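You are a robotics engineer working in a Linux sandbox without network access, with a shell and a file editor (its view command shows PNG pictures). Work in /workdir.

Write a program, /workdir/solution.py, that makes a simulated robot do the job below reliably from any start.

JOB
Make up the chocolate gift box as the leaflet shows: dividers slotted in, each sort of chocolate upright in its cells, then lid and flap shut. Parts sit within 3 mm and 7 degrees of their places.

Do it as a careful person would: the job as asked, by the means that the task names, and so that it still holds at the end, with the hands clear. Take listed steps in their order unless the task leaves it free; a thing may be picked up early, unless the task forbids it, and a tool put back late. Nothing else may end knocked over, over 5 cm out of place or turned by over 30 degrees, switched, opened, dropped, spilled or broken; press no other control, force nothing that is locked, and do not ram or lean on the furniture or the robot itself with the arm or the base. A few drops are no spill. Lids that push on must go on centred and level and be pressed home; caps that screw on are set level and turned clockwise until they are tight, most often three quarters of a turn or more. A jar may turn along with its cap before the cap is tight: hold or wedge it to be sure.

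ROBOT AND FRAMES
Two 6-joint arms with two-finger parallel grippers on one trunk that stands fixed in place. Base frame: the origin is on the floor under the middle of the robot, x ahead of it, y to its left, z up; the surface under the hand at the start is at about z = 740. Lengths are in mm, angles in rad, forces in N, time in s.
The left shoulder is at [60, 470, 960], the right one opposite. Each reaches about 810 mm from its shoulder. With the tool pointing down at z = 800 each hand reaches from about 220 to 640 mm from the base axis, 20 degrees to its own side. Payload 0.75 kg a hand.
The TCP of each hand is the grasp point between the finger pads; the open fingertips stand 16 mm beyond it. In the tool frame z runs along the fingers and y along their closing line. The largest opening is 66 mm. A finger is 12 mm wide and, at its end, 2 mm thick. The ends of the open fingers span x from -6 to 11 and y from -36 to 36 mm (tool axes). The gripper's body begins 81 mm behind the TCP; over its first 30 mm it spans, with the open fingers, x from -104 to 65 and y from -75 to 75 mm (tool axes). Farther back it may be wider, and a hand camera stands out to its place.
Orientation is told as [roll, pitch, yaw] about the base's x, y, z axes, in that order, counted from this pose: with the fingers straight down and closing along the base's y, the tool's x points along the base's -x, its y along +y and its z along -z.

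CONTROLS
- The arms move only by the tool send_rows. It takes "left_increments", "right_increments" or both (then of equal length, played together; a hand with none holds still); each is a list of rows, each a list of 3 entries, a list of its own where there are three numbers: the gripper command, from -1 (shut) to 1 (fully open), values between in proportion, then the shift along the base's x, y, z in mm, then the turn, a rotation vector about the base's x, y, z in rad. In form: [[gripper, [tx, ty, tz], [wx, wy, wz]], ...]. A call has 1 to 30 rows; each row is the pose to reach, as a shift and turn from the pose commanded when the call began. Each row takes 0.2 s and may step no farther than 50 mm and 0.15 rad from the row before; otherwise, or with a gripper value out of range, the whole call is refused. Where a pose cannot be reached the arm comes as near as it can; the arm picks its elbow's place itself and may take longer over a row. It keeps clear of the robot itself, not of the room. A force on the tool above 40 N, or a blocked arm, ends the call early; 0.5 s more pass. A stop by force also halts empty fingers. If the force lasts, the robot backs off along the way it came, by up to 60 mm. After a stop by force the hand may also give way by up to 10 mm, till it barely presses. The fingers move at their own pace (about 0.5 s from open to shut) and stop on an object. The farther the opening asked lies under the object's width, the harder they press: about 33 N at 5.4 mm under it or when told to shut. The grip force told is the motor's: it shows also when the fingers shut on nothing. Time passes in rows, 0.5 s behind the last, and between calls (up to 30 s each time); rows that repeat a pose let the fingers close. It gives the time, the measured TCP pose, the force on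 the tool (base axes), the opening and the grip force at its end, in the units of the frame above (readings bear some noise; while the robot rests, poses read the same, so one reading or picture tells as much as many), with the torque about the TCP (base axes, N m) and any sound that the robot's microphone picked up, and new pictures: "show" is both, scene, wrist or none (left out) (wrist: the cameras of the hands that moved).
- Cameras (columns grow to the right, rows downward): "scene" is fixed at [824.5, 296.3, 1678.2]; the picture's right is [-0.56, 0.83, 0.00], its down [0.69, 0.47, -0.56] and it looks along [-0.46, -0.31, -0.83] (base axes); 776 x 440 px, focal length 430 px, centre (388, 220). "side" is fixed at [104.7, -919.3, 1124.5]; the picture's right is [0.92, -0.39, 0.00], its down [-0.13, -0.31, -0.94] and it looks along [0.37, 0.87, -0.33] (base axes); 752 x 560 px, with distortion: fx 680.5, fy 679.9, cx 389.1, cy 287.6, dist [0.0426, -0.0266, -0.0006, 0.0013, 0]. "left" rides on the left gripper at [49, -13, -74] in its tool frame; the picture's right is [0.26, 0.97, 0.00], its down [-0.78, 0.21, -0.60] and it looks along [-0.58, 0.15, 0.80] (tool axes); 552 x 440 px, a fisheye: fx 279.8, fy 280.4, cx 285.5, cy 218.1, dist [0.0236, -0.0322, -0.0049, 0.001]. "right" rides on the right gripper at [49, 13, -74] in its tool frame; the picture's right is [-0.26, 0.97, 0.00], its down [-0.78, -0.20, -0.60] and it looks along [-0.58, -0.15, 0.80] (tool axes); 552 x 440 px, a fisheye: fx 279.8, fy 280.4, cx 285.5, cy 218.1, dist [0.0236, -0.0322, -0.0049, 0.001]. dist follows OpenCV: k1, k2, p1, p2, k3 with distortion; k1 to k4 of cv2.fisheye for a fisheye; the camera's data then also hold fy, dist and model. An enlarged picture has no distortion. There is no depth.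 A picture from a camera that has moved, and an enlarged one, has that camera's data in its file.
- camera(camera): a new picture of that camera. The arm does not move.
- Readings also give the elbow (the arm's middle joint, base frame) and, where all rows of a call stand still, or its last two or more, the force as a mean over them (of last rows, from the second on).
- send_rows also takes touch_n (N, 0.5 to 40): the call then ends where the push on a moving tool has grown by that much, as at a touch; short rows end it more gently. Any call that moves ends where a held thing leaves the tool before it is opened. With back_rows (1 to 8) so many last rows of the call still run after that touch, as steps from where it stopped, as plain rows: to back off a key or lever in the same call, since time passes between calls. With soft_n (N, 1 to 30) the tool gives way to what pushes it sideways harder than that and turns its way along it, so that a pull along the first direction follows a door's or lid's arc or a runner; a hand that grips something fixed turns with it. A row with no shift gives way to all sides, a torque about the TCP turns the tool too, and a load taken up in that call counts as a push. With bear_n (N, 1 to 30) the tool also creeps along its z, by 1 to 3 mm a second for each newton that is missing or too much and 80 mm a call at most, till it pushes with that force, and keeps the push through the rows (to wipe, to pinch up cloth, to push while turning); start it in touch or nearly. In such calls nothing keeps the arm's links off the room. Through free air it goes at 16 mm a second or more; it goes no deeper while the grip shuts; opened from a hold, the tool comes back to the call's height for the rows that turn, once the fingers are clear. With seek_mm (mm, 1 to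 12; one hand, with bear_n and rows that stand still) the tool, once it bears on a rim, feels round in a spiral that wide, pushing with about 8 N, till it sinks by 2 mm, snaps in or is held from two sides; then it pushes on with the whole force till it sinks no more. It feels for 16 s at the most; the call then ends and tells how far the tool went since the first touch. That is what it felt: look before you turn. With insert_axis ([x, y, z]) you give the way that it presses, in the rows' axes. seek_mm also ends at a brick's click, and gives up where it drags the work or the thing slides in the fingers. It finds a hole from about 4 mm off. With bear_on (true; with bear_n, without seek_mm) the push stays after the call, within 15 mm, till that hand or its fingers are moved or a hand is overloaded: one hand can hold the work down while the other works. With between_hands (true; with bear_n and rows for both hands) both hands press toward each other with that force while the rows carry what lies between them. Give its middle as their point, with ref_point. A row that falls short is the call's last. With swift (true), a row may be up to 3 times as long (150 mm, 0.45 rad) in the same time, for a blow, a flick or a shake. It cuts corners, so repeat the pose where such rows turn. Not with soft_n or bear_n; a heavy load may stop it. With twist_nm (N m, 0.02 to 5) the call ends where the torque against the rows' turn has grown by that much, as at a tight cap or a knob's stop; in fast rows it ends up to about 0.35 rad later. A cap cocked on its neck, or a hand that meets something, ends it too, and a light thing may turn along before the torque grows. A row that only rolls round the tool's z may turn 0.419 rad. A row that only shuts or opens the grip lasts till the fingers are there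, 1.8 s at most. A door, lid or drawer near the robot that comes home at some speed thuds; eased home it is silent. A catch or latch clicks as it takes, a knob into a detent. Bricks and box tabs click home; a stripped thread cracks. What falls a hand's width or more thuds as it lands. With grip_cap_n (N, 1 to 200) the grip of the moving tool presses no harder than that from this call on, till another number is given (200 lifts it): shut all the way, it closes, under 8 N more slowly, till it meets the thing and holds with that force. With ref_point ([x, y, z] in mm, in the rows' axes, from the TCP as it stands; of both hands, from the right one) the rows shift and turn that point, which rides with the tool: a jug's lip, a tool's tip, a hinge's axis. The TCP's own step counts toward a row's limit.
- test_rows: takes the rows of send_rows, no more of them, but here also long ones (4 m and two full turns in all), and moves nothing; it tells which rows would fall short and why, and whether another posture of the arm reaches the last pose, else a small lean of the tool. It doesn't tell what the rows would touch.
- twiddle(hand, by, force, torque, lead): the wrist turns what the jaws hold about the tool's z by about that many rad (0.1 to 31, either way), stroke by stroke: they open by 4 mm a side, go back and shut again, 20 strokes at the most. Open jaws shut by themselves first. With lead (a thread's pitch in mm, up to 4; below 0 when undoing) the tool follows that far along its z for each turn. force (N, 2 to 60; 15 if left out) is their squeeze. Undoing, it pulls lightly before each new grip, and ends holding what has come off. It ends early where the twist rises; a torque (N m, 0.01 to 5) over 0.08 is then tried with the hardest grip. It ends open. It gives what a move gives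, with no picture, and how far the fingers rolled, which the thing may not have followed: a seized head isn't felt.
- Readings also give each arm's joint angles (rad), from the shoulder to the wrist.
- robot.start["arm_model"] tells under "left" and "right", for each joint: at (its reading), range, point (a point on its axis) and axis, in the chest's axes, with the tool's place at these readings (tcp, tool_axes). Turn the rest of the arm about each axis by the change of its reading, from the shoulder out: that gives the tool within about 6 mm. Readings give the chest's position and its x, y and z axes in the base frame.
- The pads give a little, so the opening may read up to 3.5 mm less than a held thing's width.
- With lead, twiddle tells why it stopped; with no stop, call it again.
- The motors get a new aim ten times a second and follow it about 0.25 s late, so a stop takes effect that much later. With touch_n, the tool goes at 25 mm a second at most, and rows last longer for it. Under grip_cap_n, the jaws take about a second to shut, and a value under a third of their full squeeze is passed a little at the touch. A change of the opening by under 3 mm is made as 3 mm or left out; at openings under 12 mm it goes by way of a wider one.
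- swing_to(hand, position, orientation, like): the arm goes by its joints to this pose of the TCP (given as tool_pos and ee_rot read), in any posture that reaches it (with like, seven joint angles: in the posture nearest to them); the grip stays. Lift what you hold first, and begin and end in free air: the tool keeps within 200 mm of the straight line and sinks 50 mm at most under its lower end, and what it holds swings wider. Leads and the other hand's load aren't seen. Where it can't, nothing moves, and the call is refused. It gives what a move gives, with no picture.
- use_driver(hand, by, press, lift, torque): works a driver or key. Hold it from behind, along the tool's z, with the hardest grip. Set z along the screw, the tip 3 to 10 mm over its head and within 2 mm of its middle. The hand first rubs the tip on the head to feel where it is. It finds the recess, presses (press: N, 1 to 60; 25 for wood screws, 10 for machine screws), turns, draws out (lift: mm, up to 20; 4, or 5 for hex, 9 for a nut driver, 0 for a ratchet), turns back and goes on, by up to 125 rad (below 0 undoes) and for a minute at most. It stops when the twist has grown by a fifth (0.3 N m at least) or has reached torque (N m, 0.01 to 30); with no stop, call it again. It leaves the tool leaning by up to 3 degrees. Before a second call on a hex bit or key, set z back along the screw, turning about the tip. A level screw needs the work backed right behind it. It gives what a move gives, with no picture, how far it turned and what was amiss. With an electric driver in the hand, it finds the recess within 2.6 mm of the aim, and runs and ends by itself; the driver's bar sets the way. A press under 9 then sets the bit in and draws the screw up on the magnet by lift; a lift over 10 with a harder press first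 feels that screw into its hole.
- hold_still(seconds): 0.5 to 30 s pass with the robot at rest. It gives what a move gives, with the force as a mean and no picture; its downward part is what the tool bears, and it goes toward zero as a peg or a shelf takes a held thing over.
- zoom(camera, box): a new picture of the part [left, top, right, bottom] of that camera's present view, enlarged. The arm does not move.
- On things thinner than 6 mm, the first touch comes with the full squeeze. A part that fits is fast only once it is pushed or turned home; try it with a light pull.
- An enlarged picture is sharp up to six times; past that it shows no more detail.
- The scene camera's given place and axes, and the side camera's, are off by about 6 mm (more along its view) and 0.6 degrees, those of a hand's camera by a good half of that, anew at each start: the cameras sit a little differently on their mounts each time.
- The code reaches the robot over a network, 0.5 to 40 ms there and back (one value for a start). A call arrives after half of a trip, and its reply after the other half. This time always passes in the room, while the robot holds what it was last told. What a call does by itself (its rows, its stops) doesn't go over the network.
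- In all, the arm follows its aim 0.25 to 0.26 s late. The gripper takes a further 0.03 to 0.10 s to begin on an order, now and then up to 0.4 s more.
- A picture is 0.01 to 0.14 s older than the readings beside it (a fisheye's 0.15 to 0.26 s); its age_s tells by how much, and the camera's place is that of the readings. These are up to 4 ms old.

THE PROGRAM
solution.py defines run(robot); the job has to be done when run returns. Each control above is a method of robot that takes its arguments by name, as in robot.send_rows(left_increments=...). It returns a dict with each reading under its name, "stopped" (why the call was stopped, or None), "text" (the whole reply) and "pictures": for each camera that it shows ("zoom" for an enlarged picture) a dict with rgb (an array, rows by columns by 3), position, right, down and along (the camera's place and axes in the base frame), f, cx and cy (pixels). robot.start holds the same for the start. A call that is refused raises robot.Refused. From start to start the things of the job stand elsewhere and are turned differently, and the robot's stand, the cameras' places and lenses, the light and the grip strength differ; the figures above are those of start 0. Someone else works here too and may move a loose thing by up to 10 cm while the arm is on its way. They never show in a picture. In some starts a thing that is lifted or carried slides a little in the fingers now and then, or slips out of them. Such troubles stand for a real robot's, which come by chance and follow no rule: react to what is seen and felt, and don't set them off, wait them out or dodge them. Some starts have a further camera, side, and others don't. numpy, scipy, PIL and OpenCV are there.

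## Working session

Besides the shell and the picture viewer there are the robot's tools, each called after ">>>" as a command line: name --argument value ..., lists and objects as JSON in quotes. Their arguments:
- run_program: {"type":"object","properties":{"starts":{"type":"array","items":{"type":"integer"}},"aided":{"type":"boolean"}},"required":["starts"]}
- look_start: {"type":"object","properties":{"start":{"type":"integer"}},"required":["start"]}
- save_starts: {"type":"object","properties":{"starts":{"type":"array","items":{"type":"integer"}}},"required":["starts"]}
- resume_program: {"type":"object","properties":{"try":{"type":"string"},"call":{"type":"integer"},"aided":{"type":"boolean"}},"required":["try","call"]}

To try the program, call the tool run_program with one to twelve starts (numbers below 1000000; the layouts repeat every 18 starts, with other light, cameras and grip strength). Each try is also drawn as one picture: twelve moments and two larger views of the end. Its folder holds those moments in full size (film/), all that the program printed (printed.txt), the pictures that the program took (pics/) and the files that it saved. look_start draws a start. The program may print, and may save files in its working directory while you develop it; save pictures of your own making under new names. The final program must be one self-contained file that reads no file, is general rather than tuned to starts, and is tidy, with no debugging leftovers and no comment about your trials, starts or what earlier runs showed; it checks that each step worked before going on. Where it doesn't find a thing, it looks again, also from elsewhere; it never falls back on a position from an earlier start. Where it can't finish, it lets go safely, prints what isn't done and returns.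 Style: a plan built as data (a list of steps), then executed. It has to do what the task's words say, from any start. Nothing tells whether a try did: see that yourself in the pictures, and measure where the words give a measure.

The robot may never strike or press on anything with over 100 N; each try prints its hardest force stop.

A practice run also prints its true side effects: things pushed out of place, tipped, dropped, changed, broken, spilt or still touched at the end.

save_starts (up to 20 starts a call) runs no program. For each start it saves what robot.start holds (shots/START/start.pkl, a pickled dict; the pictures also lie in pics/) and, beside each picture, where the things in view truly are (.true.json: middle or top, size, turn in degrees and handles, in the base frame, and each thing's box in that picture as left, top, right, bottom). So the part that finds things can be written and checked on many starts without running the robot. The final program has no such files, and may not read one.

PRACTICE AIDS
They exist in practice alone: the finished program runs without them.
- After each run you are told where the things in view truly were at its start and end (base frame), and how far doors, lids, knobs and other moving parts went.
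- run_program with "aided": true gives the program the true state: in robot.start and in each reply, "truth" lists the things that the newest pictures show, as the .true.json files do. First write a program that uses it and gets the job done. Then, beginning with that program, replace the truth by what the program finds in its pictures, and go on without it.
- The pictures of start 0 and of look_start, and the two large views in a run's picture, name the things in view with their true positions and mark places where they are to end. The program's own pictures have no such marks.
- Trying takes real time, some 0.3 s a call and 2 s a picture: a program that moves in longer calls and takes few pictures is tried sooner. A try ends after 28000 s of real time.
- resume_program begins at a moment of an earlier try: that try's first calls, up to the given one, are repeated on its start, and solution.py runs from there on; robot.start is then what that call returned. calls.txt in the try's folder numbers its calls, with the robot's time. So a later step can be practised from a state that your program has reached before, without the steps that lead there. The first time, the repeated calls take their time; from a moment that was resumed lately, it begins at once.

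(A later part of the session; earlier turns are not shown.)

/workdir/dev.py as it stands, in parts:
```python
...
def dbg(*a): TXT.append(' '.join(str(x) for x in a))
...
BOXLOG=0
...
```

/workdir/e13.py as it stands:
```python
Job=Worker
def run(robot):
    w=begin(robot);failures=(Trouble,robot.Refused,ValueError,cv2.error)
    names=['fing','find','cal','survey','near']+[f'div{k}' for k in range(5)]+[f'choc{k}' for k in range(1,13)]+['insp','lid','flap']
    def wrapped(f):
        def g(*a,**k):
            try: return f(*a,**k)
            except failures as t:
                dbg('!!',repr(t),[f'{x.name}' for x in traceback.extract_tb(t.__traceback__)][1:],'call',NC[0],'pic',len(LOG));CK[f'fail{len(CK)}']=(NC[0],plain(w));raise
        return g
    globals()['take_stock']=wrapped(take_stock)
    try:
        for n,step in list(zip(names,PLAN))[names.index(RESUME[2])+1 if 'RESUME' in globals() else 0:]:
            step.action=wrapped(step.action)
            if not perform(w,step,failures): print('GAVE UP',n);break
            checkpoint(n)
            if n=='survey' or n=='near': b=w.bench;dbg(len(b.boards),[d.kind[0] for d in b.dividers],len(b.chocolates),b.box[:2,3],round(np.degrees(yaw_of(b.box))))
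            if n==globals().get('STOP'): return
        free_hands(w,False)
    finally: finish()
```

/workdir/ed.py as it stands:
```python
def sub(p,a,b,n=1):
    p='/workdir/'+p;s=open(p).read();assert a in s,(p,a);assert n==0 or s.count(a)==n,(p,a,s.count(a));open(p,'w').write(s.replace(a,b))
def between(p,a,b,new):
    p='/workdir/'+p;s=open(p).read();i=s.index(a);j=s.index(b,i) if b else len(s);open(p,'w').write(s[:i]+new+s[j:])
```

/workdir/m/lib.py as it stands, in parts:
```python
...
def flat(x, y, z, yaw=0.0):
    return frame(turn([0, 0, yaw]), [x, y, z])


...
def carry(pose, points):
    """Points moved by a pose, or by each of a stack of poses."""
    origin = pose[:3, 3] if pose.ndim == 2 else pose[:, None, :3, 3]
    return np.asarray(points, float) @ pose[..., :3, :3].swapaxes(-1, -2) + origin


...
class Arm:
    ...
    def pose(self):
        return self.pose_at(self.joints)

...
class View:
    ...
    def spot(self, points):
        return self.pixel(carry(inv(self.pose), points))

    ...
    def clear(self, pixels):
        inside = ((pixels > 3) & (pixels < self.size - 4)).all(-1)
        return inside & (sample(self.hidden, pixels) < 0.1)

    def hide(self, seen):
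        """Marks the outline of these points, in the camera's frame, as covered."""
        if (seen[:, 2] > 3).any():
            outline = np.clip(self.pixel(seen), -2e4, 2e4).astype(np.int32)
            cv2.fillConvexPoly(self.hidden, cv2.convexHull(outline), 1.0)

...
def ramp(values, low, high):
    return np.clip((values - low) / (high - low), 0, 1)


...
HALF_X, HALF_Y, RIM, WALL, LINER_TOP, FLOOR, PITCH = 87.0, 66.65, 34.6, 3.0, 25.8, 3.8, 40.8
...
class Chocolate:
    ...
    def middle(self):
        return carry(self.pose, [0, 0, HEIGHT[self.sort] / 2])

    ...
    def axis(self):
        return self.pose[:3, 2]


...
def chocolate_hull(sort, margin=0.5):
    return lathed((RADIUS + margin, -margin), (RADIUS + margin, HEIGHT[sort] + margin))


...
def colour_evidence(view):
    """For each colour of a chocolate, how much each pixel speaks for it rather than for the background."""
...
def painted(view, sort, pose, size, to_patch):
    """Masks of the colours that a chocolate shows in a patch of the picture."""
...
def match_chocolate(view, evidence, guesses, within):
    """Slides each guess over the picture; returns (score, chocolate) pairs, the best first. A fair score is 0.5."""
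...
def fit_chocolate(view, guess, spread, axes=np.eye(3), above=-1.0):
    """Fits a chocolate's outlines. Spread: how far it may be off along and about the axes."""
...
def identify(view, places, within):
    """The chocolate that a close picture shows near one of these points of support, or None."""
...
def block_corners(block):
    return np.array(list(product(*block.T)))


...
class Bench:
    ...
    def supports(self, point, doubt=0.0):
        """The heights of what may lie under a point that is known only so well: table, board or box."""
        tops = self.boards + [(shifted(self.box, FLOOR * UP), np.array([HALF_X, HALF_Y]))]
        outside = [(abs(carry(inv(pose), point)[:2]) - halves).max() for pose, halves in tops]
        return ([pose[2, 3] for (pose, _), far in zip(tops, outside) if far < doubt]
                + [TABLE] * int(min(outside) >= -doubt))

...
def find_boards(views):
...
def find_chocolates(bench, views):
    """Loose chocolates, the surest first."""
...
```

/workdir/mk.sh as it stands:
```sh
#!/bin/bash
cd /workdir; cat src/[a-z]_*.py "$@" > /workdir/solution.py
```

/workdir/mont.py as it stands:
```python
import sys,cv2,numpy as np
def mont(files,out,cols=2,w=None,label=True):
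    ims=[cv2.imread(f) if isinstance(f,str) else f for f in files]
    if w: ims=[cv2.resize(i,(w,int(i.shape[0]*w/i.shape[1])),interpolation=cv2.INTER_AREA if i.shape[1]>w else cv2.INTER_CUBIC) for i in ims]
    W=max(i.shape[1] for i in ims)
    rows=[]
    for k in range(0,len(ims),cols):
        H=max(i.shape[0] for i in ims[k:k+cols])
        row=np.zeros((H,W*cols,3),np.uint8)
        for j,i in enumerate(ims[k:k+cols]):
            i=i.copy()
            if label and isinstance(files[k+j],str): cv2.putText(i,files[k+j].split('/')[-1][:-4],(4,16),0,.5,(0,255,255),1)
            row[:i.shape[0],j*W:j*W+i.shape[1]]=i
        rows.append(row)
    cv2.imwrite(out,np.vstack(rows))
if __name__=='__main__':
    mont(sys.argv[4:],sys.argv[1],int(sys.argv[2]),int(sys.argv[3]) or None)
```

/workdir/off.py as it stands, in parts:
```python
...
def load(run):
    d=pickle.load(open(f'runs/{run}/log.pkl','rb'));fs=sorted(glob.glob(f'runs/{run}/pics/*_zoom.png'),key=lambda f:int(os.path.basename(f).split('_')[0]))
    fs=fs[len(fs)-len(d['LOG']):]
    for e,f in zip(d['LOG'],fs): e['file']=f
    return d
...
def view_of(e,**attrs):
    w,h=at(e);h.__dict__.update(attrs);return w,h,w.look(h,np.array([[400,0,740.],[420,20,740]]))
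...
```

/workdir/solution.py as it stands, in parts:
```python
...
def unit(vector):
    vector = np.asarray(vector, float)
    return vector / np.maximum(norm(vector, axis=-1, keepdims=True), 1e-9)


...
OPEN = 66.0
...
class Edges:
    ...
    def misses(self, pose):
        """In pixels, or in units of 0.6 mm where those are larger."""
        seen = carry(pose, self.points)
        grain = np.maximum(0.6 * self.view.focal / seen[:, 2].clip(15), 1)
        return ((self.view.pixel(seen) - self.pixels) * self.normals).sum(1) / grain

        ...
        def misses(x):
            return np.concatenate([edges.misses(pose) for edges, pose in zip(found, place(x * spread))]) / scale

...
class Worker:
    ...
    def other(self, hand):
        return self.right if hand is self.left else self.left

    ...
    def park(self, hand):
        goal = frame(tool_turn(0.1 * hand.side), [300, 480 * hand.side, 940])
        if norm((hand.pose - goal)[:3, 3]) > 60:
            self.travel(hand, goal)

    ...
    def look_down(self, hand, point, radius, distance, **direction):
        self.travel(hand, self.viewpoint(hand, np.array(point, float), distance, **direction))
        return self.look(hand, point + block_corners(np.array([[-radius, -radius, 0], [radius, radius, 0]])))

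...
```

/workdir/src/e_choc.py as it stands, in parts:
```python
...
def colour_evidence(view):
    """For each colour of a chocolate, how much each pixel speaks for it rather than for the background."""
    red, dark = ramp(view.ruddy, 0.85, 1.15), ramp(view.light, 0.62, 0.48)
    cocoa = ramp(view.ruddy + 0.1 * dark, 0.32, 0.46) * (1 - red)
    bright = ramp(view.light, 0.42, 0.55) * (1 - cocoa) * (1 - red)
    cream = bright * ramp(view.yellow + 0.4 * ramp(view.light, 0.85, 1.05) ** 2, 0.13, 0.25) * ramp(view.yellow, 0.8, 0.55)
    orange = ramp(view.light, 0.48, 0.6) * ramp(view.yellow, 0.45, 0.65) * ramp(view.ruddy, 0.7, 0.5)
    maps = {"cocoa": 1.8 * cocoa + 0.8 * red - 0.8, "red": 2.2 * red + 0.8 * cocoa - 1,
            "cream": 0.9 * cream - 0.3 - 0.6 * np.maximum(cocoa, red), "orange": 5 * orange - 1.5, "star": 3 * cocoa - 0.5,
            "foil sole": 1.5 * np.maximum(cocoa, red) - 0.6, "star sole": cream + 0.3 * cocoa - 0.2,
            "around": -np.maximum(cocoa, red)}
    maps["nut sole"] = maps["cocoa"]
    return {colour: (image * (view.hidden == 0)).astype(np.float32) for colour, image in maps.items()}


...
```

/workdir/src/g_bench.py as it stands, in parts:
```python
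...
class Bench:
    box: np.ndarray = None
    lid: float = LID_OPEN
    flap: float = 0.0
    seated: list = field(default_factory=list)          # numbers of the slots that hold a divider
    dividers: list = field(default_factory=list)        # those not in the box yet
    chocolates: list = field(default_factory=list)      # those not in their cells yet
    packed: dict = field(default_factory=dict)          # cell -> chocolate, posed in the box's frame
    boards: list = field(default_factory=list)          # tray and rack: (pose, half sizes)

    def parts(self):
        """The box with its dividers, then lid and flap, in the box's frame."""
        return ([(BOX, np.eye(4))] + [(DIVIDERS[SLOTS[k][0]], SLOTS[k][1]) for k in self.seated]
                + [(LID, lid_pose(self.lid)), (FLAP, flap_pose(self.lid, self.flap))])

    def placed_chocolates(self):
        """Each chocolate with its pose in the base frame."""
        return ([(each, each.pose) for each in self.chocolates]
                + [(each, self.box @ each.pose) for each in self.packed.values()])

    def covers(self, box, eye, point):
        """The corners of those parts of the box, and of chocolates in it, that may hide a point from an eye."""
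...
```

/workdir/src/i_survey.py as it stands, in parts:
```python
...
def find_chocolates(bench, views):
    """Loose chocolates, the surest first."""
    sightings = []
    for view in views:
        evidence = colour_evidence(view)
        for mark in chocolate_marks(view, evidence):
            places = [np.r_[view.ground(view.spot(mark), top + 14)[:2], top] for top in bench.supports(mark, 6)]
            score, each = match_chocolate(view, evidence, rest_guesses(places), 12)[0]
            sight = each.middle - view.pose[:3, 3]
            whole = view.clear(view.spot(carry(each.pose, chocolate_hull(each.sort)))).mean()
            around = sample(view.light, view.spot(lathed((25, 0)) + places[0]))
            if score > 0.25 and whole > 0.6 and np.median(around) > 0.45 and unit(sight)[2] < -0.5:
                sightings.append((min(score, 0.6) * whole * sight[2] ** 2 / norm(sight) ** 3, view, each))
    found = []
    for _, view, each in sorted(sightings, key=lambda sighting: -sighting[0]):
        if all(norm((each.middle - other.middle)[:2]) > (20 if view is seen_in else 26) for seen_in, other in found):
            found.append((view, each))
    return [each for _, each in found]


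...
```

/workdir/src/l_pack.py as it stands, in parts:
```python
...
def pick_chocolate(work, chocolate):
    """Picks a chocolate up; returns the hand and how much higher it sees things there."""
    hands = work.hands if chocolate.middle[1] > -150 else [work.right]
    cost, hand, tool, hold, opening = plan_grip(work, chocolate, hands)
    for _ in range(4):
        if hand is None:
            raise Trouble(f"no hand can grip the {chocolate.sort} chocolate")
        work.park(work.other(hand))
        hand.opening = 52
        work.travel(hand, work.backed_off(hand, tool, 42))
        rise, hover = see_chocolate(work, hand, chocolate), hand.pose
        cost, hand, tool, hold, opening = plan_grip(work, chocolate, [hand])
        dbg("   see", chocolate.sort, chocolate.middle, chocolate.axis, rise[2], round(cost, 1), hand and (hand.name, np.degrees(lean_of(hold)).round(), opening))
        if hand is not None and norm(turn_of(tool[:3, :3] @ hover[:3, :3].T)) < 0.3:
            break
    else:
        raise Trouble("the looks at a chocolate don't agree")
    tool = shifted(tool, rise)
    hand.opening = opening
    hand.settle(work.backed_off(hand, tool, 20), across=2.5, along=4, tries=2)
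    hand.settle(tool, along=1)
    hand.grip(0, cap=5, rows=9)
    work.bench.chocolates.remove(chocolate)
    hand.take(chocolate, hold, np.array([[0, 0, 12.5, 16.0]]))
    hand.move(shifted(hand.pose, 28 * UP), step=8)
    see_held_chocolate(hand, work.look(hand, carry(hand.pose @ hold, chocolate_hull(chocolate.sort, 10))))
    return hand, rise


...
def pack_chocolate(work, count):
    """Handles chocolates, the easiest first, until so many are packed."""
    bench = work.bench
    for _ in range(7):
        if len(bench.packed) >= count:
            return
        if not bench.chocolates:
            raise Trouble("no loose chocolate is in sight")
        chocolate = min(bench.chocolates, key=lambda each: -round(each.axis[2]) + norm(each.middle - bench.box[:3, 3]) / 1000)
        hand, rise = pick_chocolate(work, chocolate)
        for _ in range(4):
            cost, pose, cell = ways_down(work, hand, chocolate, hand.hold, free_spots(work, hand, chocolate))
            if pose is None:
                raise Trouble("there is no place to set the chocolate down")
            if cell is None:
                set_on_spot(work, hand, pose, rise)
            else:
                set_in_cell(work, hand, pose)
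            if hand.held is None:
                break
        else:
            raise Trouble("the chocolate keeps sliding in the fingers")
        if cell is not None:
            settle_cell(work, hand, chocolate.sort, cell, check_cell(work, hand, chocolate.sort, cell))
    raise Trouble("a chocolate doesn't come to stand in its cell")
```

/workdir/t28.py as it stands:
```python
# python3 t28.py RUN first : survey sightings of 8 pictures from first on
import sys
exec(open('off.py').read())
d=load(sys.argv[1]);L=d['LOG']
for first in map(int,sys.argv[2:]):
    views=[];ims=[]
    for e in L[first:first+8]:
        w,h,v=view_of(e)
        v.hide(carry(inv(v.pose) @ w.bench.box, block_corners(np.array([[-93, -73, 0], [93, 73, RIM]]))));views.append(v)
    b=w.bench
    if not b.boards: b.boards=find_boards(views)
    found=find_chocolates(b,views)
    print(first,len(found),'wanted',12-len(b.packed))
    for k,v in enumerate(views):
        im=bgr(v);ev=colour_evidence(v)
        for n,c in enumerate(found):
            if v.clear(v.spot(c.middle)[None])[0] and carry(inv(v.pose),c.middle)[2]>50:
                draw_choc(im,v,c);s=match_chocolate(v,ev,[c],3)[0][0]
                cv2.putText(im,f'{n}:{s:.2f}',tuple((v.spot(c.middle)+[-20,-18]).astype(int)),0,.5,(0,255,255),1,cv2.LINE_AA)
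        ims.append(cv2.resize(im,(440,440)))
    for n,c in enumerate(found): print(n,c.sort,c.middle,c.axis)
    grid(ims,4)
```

View /workdir/v/a.png

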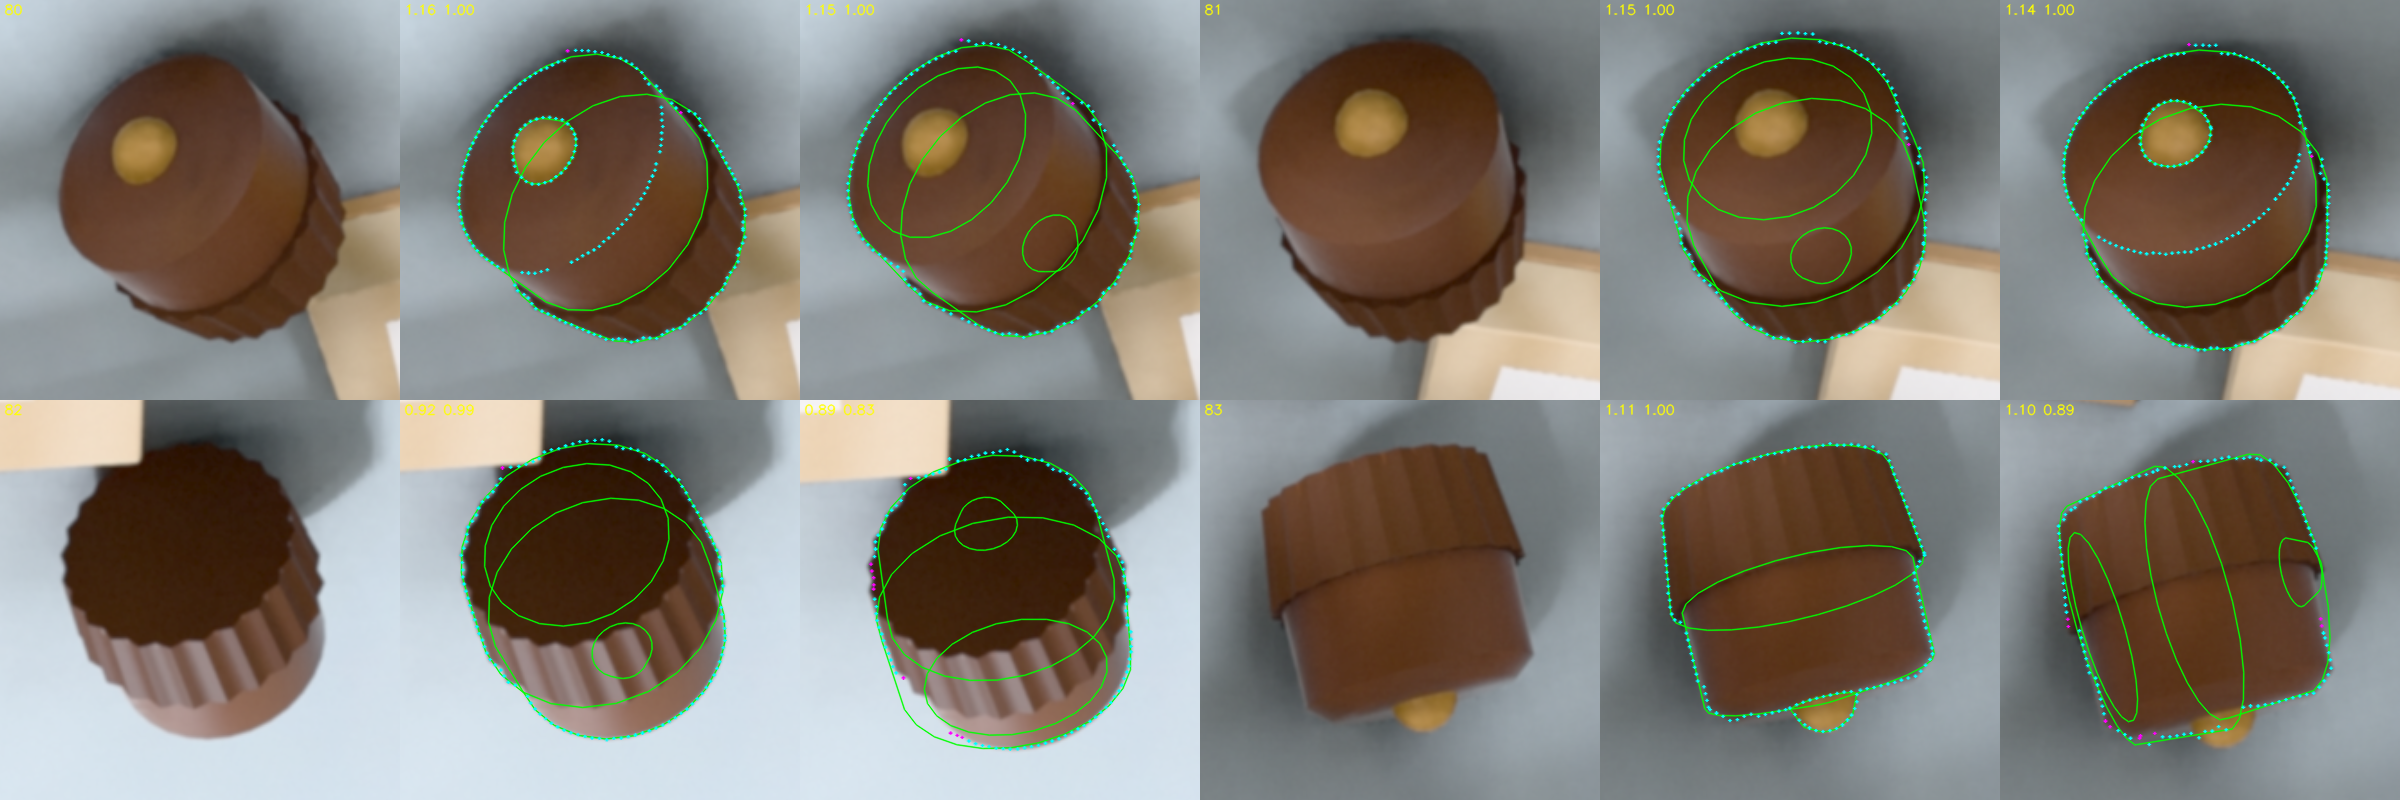

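```bash
cd /workdir && cat > t30.py <<'EOF'
# colours of the hazelnut and of the body in all close looks at nuts
import sys
exec(open('off.py').read())
for run in sys.argv[1:]:
    d=load(run);L=d['LOG']
    for e in L:
        if e['stack'][1]!='see_chocolate': continue
        w,h,v=view_of(e);b=w.bench
        c=min(b.chocolates,key=lambda c:norm(c.middle-(h.pose@flat(0,0,55))[:3,3]))
        if c.sort!='nut': continue
        f=identify(v,[np.r_[c.middle[:2],t] for t in b.supports(c.middle,12)],16)
        if f is None: continue
        m=dict(painted(v,'nut',inv(v.pose)@f.pose,552,lambda p:p)[-1:]+painted(v,'nut',inv(v.pose)@f.pose,552,lambda p:p)[2:3])
        ev=colour_evidence(v)
        for k,mask in m.items():
            s=cv2.erode(mask,np.ones((5,5)))[:v.light.shape[0],:v.light.shape[1]]>0
            if s.sum(): print(run[:3],e['n'],k,'light',np.percentile(v.light[s],[10,50,90]).round(2).tolist(),'yel',np.percentile(v.yellow[s],[10,50,90]).round(2).tolist(),'rud',np.percentile(v.ruddy[s],[10,50,90]).round(2).tolist(),'ev',round(float(ev['orange'][s].mean()),2),round(float(ev['cocoa'][s].mean()),2))
EOF
ls runs; python3 t30.py 031_start3 | sed 's/0000[0-9]*//g; s/9999[0-9]*//g'
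```

```text
002_start0
003_start21
003_start3
003_start9
004_start3
004_start9
006_start0
007_start0
008_start0
009_start0
010_start0
010_start6
011_start6
012_start0
013_start0
014_start0
015_start0
016_start0
017_start0
017_start12
017_start16
017_start17
017_start2
017_start5
018_start12
018_start3
019_start12
019_start3
020_start12
021_start3
022_start3
023_start3
024_start3
025_start3
026_start3
027_start3
028_start3
029_start3
030_start3
031_start3
031 22 orange light [0.51, 0.55, 0.61] yel [0.89, 1.15, 1.31] rud [0.31, 0.33, 0.34] ev 1.47 -0.13
031 22 cocoa light [0.38, 0.45, 0.52] yel [0.21, 0.49, 0.85] rud [0.44, 0.61, 0.64] ev -1.5 0.9
031 58 orange light [0.64, 0.72, 0.78] yel [0.63, 0.8, 1.0] rud [0.32, 0.32, 0.33] ev 3.33 -0.74
031 58 cocoa light [0.44, 0.47, 0.6] yel [0.17, 0.74, 0.91] rud [0.36, 0.62, 0.64] ev -1.49 0.81
031 62 orange light [0.66, 0.73, 0.77] yel [0.55, 0.72, 0.84] rud [0.32, 0.32, 0.33] ev 2.91 -0.75
031 62 cocoa light [0.44, 0.47, 0.57] yel [0.16, 0.63, 0.79] rud [0.39, 0.61, 0.64] ev -1.48 0.86
031 80 orange light [0.49, 0.56, 0.62] yel [0.92, 1.02, 1.28] rud [0.29, 0.3, 0.31] ev 1.68 -0.47
031 80 cocoa light [0.32, 0.38, 0.42] yel [0.31, 0.5, 0.76] rud [0.52, 0.6, 0.66] ev -1.5 0.97
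031 81 nut sole light [0.27, 0.38, 0.53] yel [0.51, 0.77, 1.11] rud [0.31, 0.62, 0.7] ev -1.06 0.79
031 81 cocoa light [0.3, 0.32, 0.35] yel [0.41, 0.67, 0.82] rud [0.51, 0.61, 0.65] ev -1.5 0.99
031 82 nut sole light [0.2, 0.23, 0.25] yel [0.8, 0.9, 1.01] rud [0.67, 0.72, 0.78] ev -1.5 1.0
031 82 cocoa light [0.53, 0.56, 0.7] yel [0.11, 0.22, 0.34] rud [0.28, 0.41, 0.48] ev -1.5 0.29
031 83 orange light [0.5, 0.55, 0.61] yel [0.9, 1.02, 1.22] rud [0.31, 0.32, 0.33] ev 1.54 -0.22
031 83 cocoa light [0.34, 0.35, 0.38] yel [0.34, 0.67, 0.89] rud [0.56, 0.66, 0.69] ev -1.5 0.98
031 85 orange light [0.44, 0.62, 0.75] yel [0.63, 0.94, 1.65] rud [0.3, 0.32, 0.33] ev 1.82 -0.41
031 85 cocoa light [0.34, 0.46, 0.67] yel [0.09, 0.48, 0.93] rud [0.24, 0.58, 0.68] ev -1.5 0.62
```

```bash
cd /workdir && python3 - <<'EOF'
from ed import *
sub('src/e_choc.py','''    orange = ramp(view.light, 0.48, 0.6) * ramp(view.yellow, 0.45, 0.65) * ramp(view.ruddy, 0.7, 0.5)
    maps = {"cocoa": 1.8 * cocoa + 0.8 * red - 0.8, "red": 2.2 * red + 0.8 * cocoa - 1,
            "cream": 0.9 * cream - 0.3 - 0.6 * np.maximum(cocoa, red), "orange": 5 * orange - 1.5, "star": 3 * cocoa - 0.5,''','''    orange = ramp(view.light, 0.38, 0.48) * ramp(view.yellow, 0.45, 0.62) * ramp(view.ruddy, 0.55, 0.42)
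    maps = {"cocoa": 1.8 * cocoa + 0.8 * red - 0.8 - 1.5 * orange, "red": 2.2 * red + 0.8 * cocoa - 1 - 1.5 * orange,
            "cream": 0.9 * cream - 0.3 - 0.6 * np.maximum(cocoa, red), "orange": 5 * orange - 1, "star": 3 * cocoa - 0.5,''')
EOF
python3 t29.py 031_start3 22 58 62 80 81 82 83 85 | sed 's/array//g' | cut -c1-200;  python3 t28.py 031_start3 2 32
```

```text
22 [(1.3, 1.0, 'nut', ([-0., -0.,  1.])), (0.81, 0.64, 'nut', ([ 0.9,  0.3, -0.1]))]
58 [(1.15, 1.0, 'nut', ([-0., -0.,  1.]))]
62 [(1.17, 1.0, 'nut', ([-0., -0.,  1.]))]
80 [(1.38, 1.0, 'nut', ([ 0.3, -1. , -0. ]))]
81 [(1.36, 1.0, 'nut', ([ 0.3, -1. , -0. ]))]
82 [(0.92, 0.99, 'nut', ([ 0.3, -1. ,  0. ])), (0.89, 0.83, 'nut', ([-0. , -0.1, -1. ])), (0.84, 0.73, 'nut', ([-0.9, -0.5,  0. ])), (0.76, 0.8, 'nut', ([-0. ,  0.1,  1. ])), (0.73, 0.53, 'nut', ([ 1.
83 [(1.22, 1.0, 'nut', ([ 0.3, -1. ,  0. ])), (1.07, 0.89, 'nut', ([-0.3,  1. , -0. ])), (1.06, 0.89, 'nut', ([ 0.9,  0.4, -0.1])), (0.97, 0.84, 'nut', ([-0.9, -0.3,  0.1])), (1.03, 0.64, 'nut', ([ 0.
85 [(0.86, 0.99, 'nut', ([0., 0., 1.]))]
2 13 wanted 12
0 nut [ 366.6 -410.7  752. ] [0. 0. 1.]
1 star [ 453.6 -157.4  767.5] [0. 0. 1.]
2 nut [ 486.9 -350.4  767. ] [0. 0. 1.]
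3 foil [ 425.9 -204.6  768.5] [0. 0. 1.]
4 nut [ 447.1 -241.3  767. ] [0. 0. 1.]
5 star [417.2 385.  767.5] [0. 0. 1.]
6 star [ 505.6 -270.6  767.5] [0. 0. 1.]
7 foil [ 519.1 -141.5  753.5] [0. 0. 1.]
8 foil [ 373.7 -313.8  753.5] [0. 0. 1.]
9 star [ 352.1 -194.9  753.5] [-1.  0.  0.]
10 foil [ 563.2 -252.5  768.5] [0. 0. 1.]
11 nut [ 624.4 -431.5  753.5] [-0. -1.  0.]
12 star [ 644.9 -241.8  753.5] [-1.  0.  0.]
32 8 wanted 7
0 nut [ 367.2 -410.3  752. ] [0. 0. 1.]
1 nut [ 486.9 -350.5  767. ] [0. 0. 1.]
2 star [417.3 385.7 767.5] [0. 0. 1.]
3 foil [ 374.  -312.8  753.5] [0. 0. 1.]
4 star [ 351.1 -193.   753.5] [-1.  0.  0.]
5 foil [ 564.5 -252.4  768.5] [0. 0. 1.]
6 nut [ 624.2 -431.2  753.5] [-0. -1.  0.]
7 star [ 645.1 -240.6  753.5] [-1.  0.  0.]
```

```bash
cd /workdir && cat > t31.py <<'EOF'
import sys
exec(open('off.py').read())
for arg in sys.argv[1:]:
    run,first=arg.split(':');d=load(run);L=d['LOG'];first=int(first) if first else next(e['n'] for e in L if 'survey' in e['stack'])
    views=[]
    for e in L[first:first+8]:
        if 'survey' not in e['stack']: continue
        w,h,v=view_of(e)
        v.hide(carry(inv(v.pose) @ w.bench.box, block_corners(np.array([[-93, -73, 0], [93, 73, RIM]]))));views.append(v)
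    b=w.bench
    if not b.boards: b.boards=find_boards(views)
    found=find_chocolates(b,views);print(arg,len(found))
    for c in found:
        out=[]
        for v in views:
            if carry(inv(v.pose),c.middle)[2]>50 and v.clear(v.spot(carry(c.pose,chocolate_hull(c.sort)))).mean()>.8:
                ev=colour_evidence(v);s,g=match_chocolate(v,ev,[c],8)[0];f,sh=fit_chocolate(v,g,[3,3,3,.03,.03,.2]);out.append(f'{s:.2f}/{sh:.2f}@{v.focal/norm(c.middle-v.pose[:3,3]):.1f}')
        print('  ',c.sort,c.middle,round(c.axis[2]),*out)
EOF
python3 t31.py 031_start3:2 019_start12: 2>&1 | tail -40
```

```text
031_start3:2 13
   nut [ 366.6 -410.7  752. ] 1 0.54/0.87@0.6 0.66/0.87@0.9 0.61/0.86@0.7
   star [ 453.6 -157.4  767.5] 1 0.30/0.70@0.7 0.68/0.85@0.9 0.44/0.84@0.6
   nut [ 486.9 -350.4  767. ] 1 0.52/0.88@0.6 0.69/0.88@0.7 0.80/0.89@0.9 0.46/1.00@0.6
   foil [ 425.9 -204.6  768.5] 1 1.07/0.91@0.7 1.27/0.76@0.9 1.25/0.98@0.8 1.02/0.77@0.6
   nut [ 447.1 -241.3  767. ] 1 0.51/0.88@0.7 0.80/0.76@0.9 1.06/0.96@0.9
   star [417.2 385.  767.5] 1 0.34/0.25@0.8 0.42/0.19@1.1
   star [ 505.6 -270.6  767.5] 1 0.63/0.83@0.8 0.57/0.82@0.8
   foil [ 519.1 -141.5  753.5] 1 1.23/0.92@0.6 1.42/0.88@0.8 0.75/0.98@0.7
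   foil [ 373.7 -313.8  753.5] 1 1.16/0.82@0.7 1.12/0.72@0.7
   star [ 352.1 -194.9  753.5] 0 0.43/0.87@0.8 0.47/0.85@0.7
   foil [ 563.2 -252.5  768.5] 1 1.08/0.91@0.7 1.08/0.88@0.8
   nut [ 624.4 -431.5  753.5] 0 0.37/0.97@0.5 0.62/0.93@0.7 0.29/0.65@0.5
   star [ 644.9 -241.8  753.5] 0 0.07/0.78@0.5 0.19/0.68@0.6 0.24/0.72@0.6
Traceback (most recent call last):
  File "/workdir/t31.py", line 4, in <module>
    run,first=arg.split(':');d=load(run);L=d['LOG'];first=int(first) if first else next(e['n'] for e in L if 'survey' in e['stack'])
                                                                                   ~~~~^^^^^^^^^^^^^^^^^^^^^^^^^^^^^^^^^^^^^^^^^^^^^
StopIteration
```

```bash
cd /workdir && python3 - <<'EOF'
from ed import *
sub('src/i_survey.py','''            if score > 0.25 and whole > 0.6 and np.median(around) > 0.45 and unit(sight)[2] < -0.5:
                sightings.append((min(score, 0.6) * whole * sight[2] ** 2 / norm(sight) ** 3, view, each))
''','''            if score > 0.2 and whole > 0.6 and np.median(around) > 0.45 and unit(sight)[2] < -0.5:
                share = fit_chocolate(view, each, [3, 3, 3, 0.03, 0.03, 0.2])[1]
                sureness = min(score, 0.6) * share * whole * 0.1 ** bench.misses_near(each.middle)
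                sightings += [(sureness * sight[2] ** 2 / norm(sight) ** 3, view, each)] * (share > 0.45)
''')
sub('src/i_survey.py','''        work.park(work.other(hand))
        view = work.look_down(hand, (x''','''        work.park(work.other(hand))
        hand.opening = OPEN
        view = work.look_down(hand, (x''')
sub('src/g_bench.py','''    boards: list = field(default_factory=list)          # tray and rack: (pose, half sizes)
''','''    boards: list = field(default_factory=list)          # tray and rack: (pose, half sizes)
    misses: list = field(default_factory=list)          # places where picking a chocolate failed

    def misses_near(self, point):
        return sum(norm((point - miss)[:2]) < 22 for miss in self.misses)
''')
sub('src/l_pack.py','''        chocolate = min(bench.chocolates, key=lambda each: -round(each.axis[2]) + norm(each.middle - bench.box[:3, 3]) / 1000)
        hand, rise = pick_chocolate(work, chocolate)
''','''        chocolate = min(bench.chocolates, key=lambda each: 3 * bench.misses_near(each.middle) - round(each.axis[2])
                        + norm(each.middle - bench.box[:3, 3]) / 1000)
        bench.misses.append(chocolate.middle)
        hand, rise = pick_chocolate(work, chocolate)
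        bench.misses.pop()
''')
EOF
cat > fin.sh <<'EOF'
#!/bin/bash
# final build: no dbg lines
cd /workdir; cat src/[a-z]_*.py | grep -v '^ *dbg(' > solution.py; python3 -m py_compile solution.py && wc -l solution.py; grep -n "dbg\|BOXLOG\|truth" solution.py
EOF
chmod +x fin.sh; ./fin.sh; echo "" > r.py; ./mk.sh dev.py e13.py r.py
for s in 0 1 2 3 4 5 6 7 8 9 10 11 12 13 14 15 16 17; do python3 - <<EOF
import json,glob
f=sorted(glob.glob('shots/$s/pics/*scene*.true.json'))[0];t=json.load(open(f));t=t if isinstance(t,list) else t.get('things',t)
print($s,[(x['name'][:3],x.get('tilt')) for x in t if x['name'].endswith('chocolate') and x.get('tilt')],[(x['centre'],x.get('yaw',x.get('turn'))) for x in t if 'box' in x['name']][:1])
EOF
done
```

```text
2141 solution.py
0 [('foi', 90), ('sta', 180), ('foi', 90), ('nut', 180)] [([475.0, 34.0, 757.0], -80.0)]
1 [('nut', 90), ('nut', 90)] [([395.0, 68.0, 757.0], 39.0)]
2 [('sta', 96), ('nut', 180)] [([465.0, 182.0, 757.0], -119.0)]
3 [('sta', 96), ('nut', 90)] [([481.0, 5.0, 757.0], 111.0)]
4 [] [([446.0, 55.0, 757.0], -23.0)]
5 [('foi', 90), ('foi', 90), ('sta', 96), ('nut', 180)] [([409.0, 64.0, 757.0], 6.0)]
6 [('foi', 90), ('nut', 90)] [([401.0, 5.0, 757.0], -65.0)]
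7 [('foi', 90), ('sta', 180), ('foi', 90)] [([411.0, 27.0, 757.0], -92.0)]
8 [('sta', 96), ('nut', 90)] [([402.0, 124.0, 757.0], 48.0)]
9 [('sta', 180), ('nut', 90)] [([515.0, 105.0, 757.0], 83.0)]
10 [('nut', 90), ('nut', 90)] [([432.0, 30.0, 757.0], 27.0)]
11 [('nut', 90), ('sta', 180), ('nut', 90)] [([411.0, 86.0, 757.0], 77.0)]
12 [('foi', 90), ('sta', 96), ('nut', 90), ('sta', 96), ('nut', 90)] [([407.0, 43.0, 757.0], 33.0)]
13 [('foi', 90), ('sta', 96), ('nut', 90)] [([368.0, 20.0, 757.0], -40.0)]
14 [('sta', 96), ('nut', 90)] [([423.0, 37.0, 757.0], -113.0)]
15 [('foi', 90), ('nut', 180)] [([398.0, 46.0, 757.0], -166.0)]
16 [('sta', 96), ('nut', 90), ('sta', 96), ('nut', 90)] [([394.0, 142.0, 757.0], 110.0)]
17 [('foi', 180), ('sta', 96), ('nut', 180)] [([384.0, 78.0, 757.0], -71.0)]
```

>>> run_program --starts '[0,5,12,17]' --aided true

```text
start 0: the program ran to its end; ended at 1478 s after 754 calls; force stops 0; side effects: none; picture: runs/032_start0/film.png
truly, at the start (base frame, mm): chocolate gift box middle [475.0, 34.0, 757.0], turned -80.0 degrees; long divider middle [532.0, 323.0, 766.0], turned -93.0 degrees; long divider middle [491.0, 326.0, 766.0], turned -93.0 degrees; short divider middle [449.0, 328.0, 766.0], turned -93.0 degrees; short divider middle [407.0, 330.0, 766.0], turned -93.0 degrees; short divider middle [365.0, 332.0, 766.0], turned -93.0 degrees; foiled chocolate middle [636.0, -387.0, 753.0], turned -88.0 degrees; star chocolate middle [476.0, -288.0, 767.0], turned 47.0 degrees; nut chocolate middle [491.0, -343.0, 767.0], turned 0.0 degrees; star chocolate middle [287.0, -111.0, 752.0], turned 23.0 degrees; nut chocolate middle [426.0, -252.0, 767.0], turned -105.0 degrees; foiled chocolate middle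 [310.0, -347.0, 753.0], turned 58.0 degrees; foiled chocolate middle [296.0, -467.0, 753.0], turned 146.0 degrees; nut chocolate middle [575.0, -321.0, 752.0], turned 78.0 degrees; star chocolate middle [382.0, -315.0, 767.0], turned 129.0 degrees; nut chocolate middle [278.0, -242.0, 752.0], turned -123.0 degrees
truly, at the end (base frame, mm): chocolate gift box middle [345.0, 24.0, 757.0], turned -29.0 degrees; long divider middle [335.0, 6.0, 755.0], turned -29.0 degrees; long divider middle [355.0, 42.0, 755.0], turned -29.0 degrees; short divider middle [309.0, 44.0, 755.0], turned -119.0 degrees; short divider middle [345.0, 24.0, 755.0], turned -119.0 degrees; short divider middle [380.0, 4.0, 755.0], turned -119.0 degrees; foiled chocolate middle [379.0, -41.0, 757.0], turned 48.0 degrees; star chocolate middle [420.0, 30.0, 756.0], turned 49.0 degrees; nut chocolate middle [292.0, 54.0, 756.0], turned -89.0 degrees; star chocolate middle [344.0, -21.0, 756.0], turned 170.0 degrees; nut chocolate middle [382.0, 49.0, 756.0], turned 45.0 degrees; foiled chocolate middle [311.0, 90.0, 757.0], turned 14.0 degrees; foiled chocolate middle [361.0, 15.0, 757.0], turned 171.0 degrees; nut chocolate middle [399.0, -6.0, 756.0], turned 94.0 degrees; star chocolate middle [270.0, 19.0, 756.0], turned 132.0 degrees; nut chocolate middle [308.0, -2.0, 756.0], turned -16.0 degrees
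slot in divider 1 (long): the divider isn't in the hand as it should be
slot in divider 1 (long): the box isn't where it was
slot in divider 3 (short): the divider doesn't go into its slots
pack chocolate 12: no loose chocolate is in sight
pack chocolate 12: no loose chocolate is in sight

start 5: the program ran to its end; ended at 1553 s after 760 calls; force stops 0; side effects: none; picture: runs/032_start5/film.png
truly, at the start (base frame, mm): chocolate gift box middle [409.0, 64.0, 757.0], turned 6.0 degrees; long divider middle [536.0, 306.0, 766.0], turned -103.0 degrees; long divider middle [495.0, 316.0, 766.0], turned -103.0 degrees; short divider middle [454.0, 325.0, 766.0], turned -103.0 degrees; short divider middle [414.0, 335.0, 766.0], turned -103.0 degrees; short divider middle [373.0, 344.0, 766.0], turned -103.0 degrees; foiled chocolate middle [262.0, -239.0, 754.0], turned -71.0 degrees; star chocolate middle [318.0, -400.0, 752.0], turned 163.0 degrees; nut chocolate middle [295.0, -311.0, 752.0], turned 32.0 degrees; star chocolate middle [512.0, -239.0, 767.0], turned -91.0 degrees; nut chocolate middle [436.0, -205.0, 767.0], turned 81.0 degrees; foiled chocolate middle [440.0, -304.0, 768.0], turned 71.0 degrees; foiled chocolate middle [587.0, -279.0, 753.0], turned 91.0 degrees; nut chocolate middle [507.0, -328.0, 767.0], turned 24.0 degrees; star chocolate middle [606.0, -355.0, 753.0], turned -92.0 degrees; nut chocolate middle [450.0, -79.0, 752.0], turned 46.0 degrees
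truly, at the end (base frame, mm): chocolate gift box middle [337.0, 47.0, 757.0], turned -32.0 degrees; long divider middle [326.0, 30.0, 755.0], turned -32.0 degrees; long divider middle [347.0, 65.0, 755.0], turned -32.0 degrees; short divider middle [302.0, 69.0, 755.0], turned -122.0 degrees; short divider middle [337.0, 47.0, 755.0], turned -122.0 degrees; short divider middle [371.0, 26.0, 755.0], turned -122.0 degrees; foiled chocolate middle [354.0, 36.0, 757.0], turned -64.0 degrees; star chocolate middle [411.0, 49.0, 756.0], turned -63.0 degrees; nut chocolate middle [284.0, 79.0, 756.0], turned -178.0 degrees; star chocolate middle [341.0, 94.0, 756.0], turned -92.0 degrees; nut chocolate middle [374.0, 72.0, 756.0], turned 154.0 degrees; foiled chocolate middle [319.0, 59.0, 757.0], turned 70.0 degrees; foiled chocolate middle [367.0, -20.0, 757.0], turned -120.0 degrees; nut chocolate middle [387.0, 15.0, 756.0], turned -68.0 degrees; star chocolate middle [262.0, 45.0, 756.0], turned 149.0 degrees; nut chocolate middle [298.0, 22.0, 756.0], turned -130.0 degrees
pack chocolate 9: the looks at a chocolate don't agree
pack chocolate 9: no hand can grip the nut chocolate
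pack chocolate 9: no hand can grip the nut chocolate

start 12: the program ran to its end; ended at 1337 s after 680 calls; force stops 0; side effects: none; picture: runs/032_start12/film.png
truly, at the start (base frame, mm): chocolate gift box middle [407.0, 43.0, 757.0], turned 33.0 degrees; long divider middle [542.0, 330.0, 766.0], turned -99.0 degrees; long divider middle [501.0, 337.0, 766.0], turned -99.0 degrees; short divider middle [460.0, 343.0, 766.0], turned -99.0 degrees; short divider middle [418.0, 350.0, 766.0], turned -99.0 degrees; short divider middle [377.0, 357.0, 766.0], turned -99.0 degrees; foiled chocolate middle [301.0, -182.0, 754.0], turned 90.0 degrees; star chocolate middle [506.0, -319.0, 767.0], turned 27.0 degrees; nut chocolate middle [377.0, -308.0, 767.0], turned -60.0 degrees; star chocolate middle [476.0, -452.0, 753.0], turned 11.0 degrees; nut chocolate middle [404.0, -104.0, 753.0], turned 179.0 degrees; foiled chocolate middle [452.0, -295.0, 768.0], turned -123.0 degrees; foiled chocolate middle [559.0, -332.0, 768.0], turned -92.0 degrees; nut chocolate middle [321.0, -374.0, 752.0], turned -16.0 degrees; star chocolate middle [293.0, -325.0, 753.0], turned -95.0 degrees; nut chocolate middle [596.0, -200.0, 753.0], turned 95.0 degrees
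truly, at the end (base frame, mm): chocolate gift box middle [338.0, 14.0, 757.0], turned -37.0 degrees; long divider middle [326.0, -2.0, 755.0], turned -37.0 degrees; long divider middle [350.0, 31.0, 755.0], turned -37.0 degrees; short divider middle [305.0, 38.0, 755.0], turned -127.0 degrees; short divider middle [338.0, 14.0, 755.0], turned -127.0 degrees; short divider middle [370.0, -10.0, 755.0], turned -127.0 degrees; foiled chocolate middle [362.0, -56.0, 757.0], turned -20.0 degrees; star chocolate middle [411.0, 11.0, 756.0], turned -56.0 degrees; nut chocolate middle [378.0, 35.0, 756.0], turned -143.0 degrees; star chocolate middle [329.0, -31.0, 756.0], turned 141.0 degrees; nut chocolate middle [387.0, -21.0, 756.0], turned -178.0 degrees; foiled chocolate middle [322.0, 27.0, 757.0], turned -40.0 degrees; foiled chocolate middle [353.0, 3.0, 757.0], turned -128.0 degrees; nut chocolate middle [289.0, 52.0, 756.0], turned 128.0 degrees; star chocolate middle [263.0, 19.0, 756.0], turned 120.0 degrees; nut chocolate middle [298.0, -5.0, 756.0], turned 12.0 degrees
slot in divider 2 (long): the divider doesn't go into its slots

start 17: the program ran to its end; ended at 2244 s after 1168 calls; force stops 0; side effects: none; picture: runs/032_start17/film.png
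truly, at the start (base frame, mm): chocolate gift box middle [384.0, 78.0, 757.0], turned -71.0 degrees; long divider middle [490.0, 353.0, 766.0], turned -100.0 degrees; long divider middle [449.0, 361.0, 766.0], turned -100.0 degrees; short divider middle [407.0, 369.0, 766.0], turned -100.0 degrees; short divider middle [366.0, 376.0, 766.0], turned -100.0 degrees; short divider middle [325.0, 384.0, 766.0], turned -100.0 degrees; foiled chocolate middle [236.0, -133.0, 753.0], turned 135.0 degrees; star chocolate middle [272.0, -248.0, 752.0], turned 118.0 degrees; nut chocolate middle [490.0, -328.0, 767.0], turned 161.0 degrees; star chocolate middle [427.0, -44.0, 753.0], turned 16.0 degrees; nut chocolate middle [505.0, -100.0, 767.0], turned -132.0 degrees; foiled chocolate middle [528.0, -190.0, 753.0], turned 8.0 degrees; foiled chocolate middle [453.0, -270.0, 768.0], turned 88.0 degrees; nut chocolate middle [584.0, -268.0, 752.0], turned -10.0 degrees; star chocolate middle [360.0, -254.0, 767.0], turned 119.0 degrees; nut chocolate middle [417.0, -178.0, 767.0], turned -8.0 degrees
truly, at the end (base frame, mm): chocolate gift box middle [331.0, 35.0, 757.0], turned -30.0 degrees; long divider middle [321.0, 18.0, 755.0], turned -30.0 degrees; long divider middle [341.0, 53.0, 755.0], turned -30.0 degrees; short divider middle [331.0, 35.0, 755.0], turned -120.0 degrees; short divider middle [366.0, 15.0, 755.0], turned -120.0 degrees; short divider middle [296.0, 55.0, 755.0], turned -120.0 degrees; foiled chocolate middle [379.0, -202.0, 768.0], turned -36.0 degrees; star chocolate middle [257.0, 29.0, 756.0], turned 133.0 degrees; nut chocolate middle [385.0, 6.0, 756.0], turned 160.0 degrees; star chocolate middle [328.0, -11.0, 756.0], turned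 32.0 degrees; nut chocolate middle [369.0, 61.0, 756.0], turned -72.0 degrees; foiled chocolate middle [363.0, -31.0, 757.0], turned -106.0 degrees; foiled chocolate middle [348.0, 25.0, 757.0], turned 88.0 degrees; nut chocolate middle [584.0, -268.0, 752.0], turned -10.0 degrees; star chocolate middle [406.0, 41.0, 756.0], turned 29.0 degrees; nut chocolate middle [277.0, 65.0, 756.0], turned -8.0 degrees
slot in divider 5 (short): no short divider is within reach
slot in divider 5 (short): no short divider is within reach
slot in divider 5 (short): no short divider is within reach
slot in divider 5 (short): no short divider is within reach
pack chocolate 6: the left arm stopped: stopped in row 5 (left hand): the held thing left the tool; the commanded pose is now the measured one
pack chocolate 9: the left arm stopped: stopped in row 7 (left hand): the held thing left the tool; the commanded pose is now the measured one
pack chocolate 12: a chocolate doesn't come to stand in its cell
pack chocolate 12: a chocolate doesn't come to stand in its cell
pack chocolate 12: a chocolate doesn't come to stand in its cell
pack chocolate 12: a chocolate doesn't come to stand in its cell
pack chocolate 12: a chocolate doesn't come to stand in its cell
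GAVE UP choc12
```

```bash
cd /workdir; for s in 0 5 12 17; do echo "--- $s"; grep '!!\|== flap\|== choc11\|== near\|== div4\|heard' runs/032_start$s/dbg.txt | cut -c1-210; done
```

```text
--- 0
== near call 62 pic 21 t 143.9 real 98 cpu 7
!! Trouble("the divider isn't in the hand as it should be") ['seat_divider', 'insert_divider', 'see_held_divider'] call 80 pic 26
!! Trouble("the box isn't where it was") ['seat_divider', 'insert_divider', 'see_held_divider', 'see_box'] call 92 pic 29
!! Trouble("the divider doesn't go into its slots") ['seat_divider', 'insert_divider'] call 220 pic 80
== div4 call 311 pic 111 t 584.0 real 613 cpu 23
== choc11 call 622 pic 169 t 1170.3 real 1117 cpu 55
!! Trouble('no loose chocolate is in sight') ['pack_chocolate'] call 622 pic 169
!! Trouble('no loose chocolate is in sight') ['pack_chocolate'] call 642 pic 178
    1430.2 heard: thud
    1463.3 heard: click
== flap call 753 pic 205 t 1470.8 real 1358 cpu 70
--- 5
== near call 65 pic 21 t 146.4 real 102 cpu 8
== div4 call 218 pic 74 t 410.1 real 393 cpu 17
!! Trouble("the looks at a chocolate don't agree") ['pack_chocolate', 'pick_chocolate'] call 485 pic 123
!! Trouble('no hand can grip the nut chocolate') ['pack_chocolate', 'pick_chocolate'] call 521 pic 135
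!! Trouble('no hand can grip the nut chocolate') ['pack_chocolate', 'pick_chocolate'] call 542 pic 144
== choc11 call 682 pic 176 t 1356.9 real 1167 cpu 71
    1503.9 heard: thud
    1538.5 heard: click
== flap call 759 pic 190 t 1546.3 real 1319 cpu 80
--- 12
== near call 65 pic 21 t 148.9 real 104 cpu 8
!! Trouble("the divider doesn't go into its slots") ['seat_divider', 'insert_divider'] call 146 pic 57
== div4 call 266 pic 95 t 490.6 real 502 cpu 19
== choc11 call 603 pic 156 t 1152.5 real 1063 cpu 59
    1284.7 heard: thud
    1319.8 heard: click
== flap call 678 pic 169 t 1328.5 real 1198 cpu 66
--- 17
== near call 76 pic 23 t 171.5 real 122 cpu 8
!! Trouble('no short divider is within reach') ['seat_divider', 'pick_divider', 'choose_divider_grip'] call 194 pic 59
!! Trouble('no short divider is within reach') ['seat_divider', 'pick_divider', 'choose_divider_grip'] call 218 pic 68
!! Trouble('no short divider is within reach') ['seat_divider', 'pick_divider', 'choose_divider_grip'] call 241 pic 77
!! Trouble('no short divider is within reach') ['seat_divider', 'pick_divider', 'choose_divider_grip'] call 264 pic 86
== div4 call 314 pic 104 t 668.9 real 570 cpu 34
!! Trouble('the left arm stopped: stopped in row 5 (left hand): the held thing left the tool; the commanded pose is now the measured one') ['pack_chocolate', 'settle_cell', 'pinch_to_middle', 'f', 'grip', 'play
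    1007.2 heard: thud
!! Trouble('the left arm stopped: stopped in row 7 (left hand): the held thing left the tool; the commanded pose is now the measured one') ['pack_chocolate', 'settle_cell', 'pinch_to_middle', 'f', 'grip', 'play
== choc11 call 667 pic 175 t 1360.6 real 1152 cpu 66
!! Trouble("a chocolate doesn't come to stand in its cell") ['pack_chocolate'] call 751 pic 189
!! Trouble("a chocolate doesn't come to stand in its cell") ['pack_chocolate'] call 855 pic 212
!! Trouble("a chocolate doesn't come to stand in its cell") ['pack_chocolate'] call 959 pic 235
!! Trouble("a chocolate doesn't come to stand in its cell") ['pack_chocolate'] call 1062 pic 258
!! Trouble("a chocolate doesn't come to stand in its cell") ['pack_chocolate'] call 1167 pic 281
```

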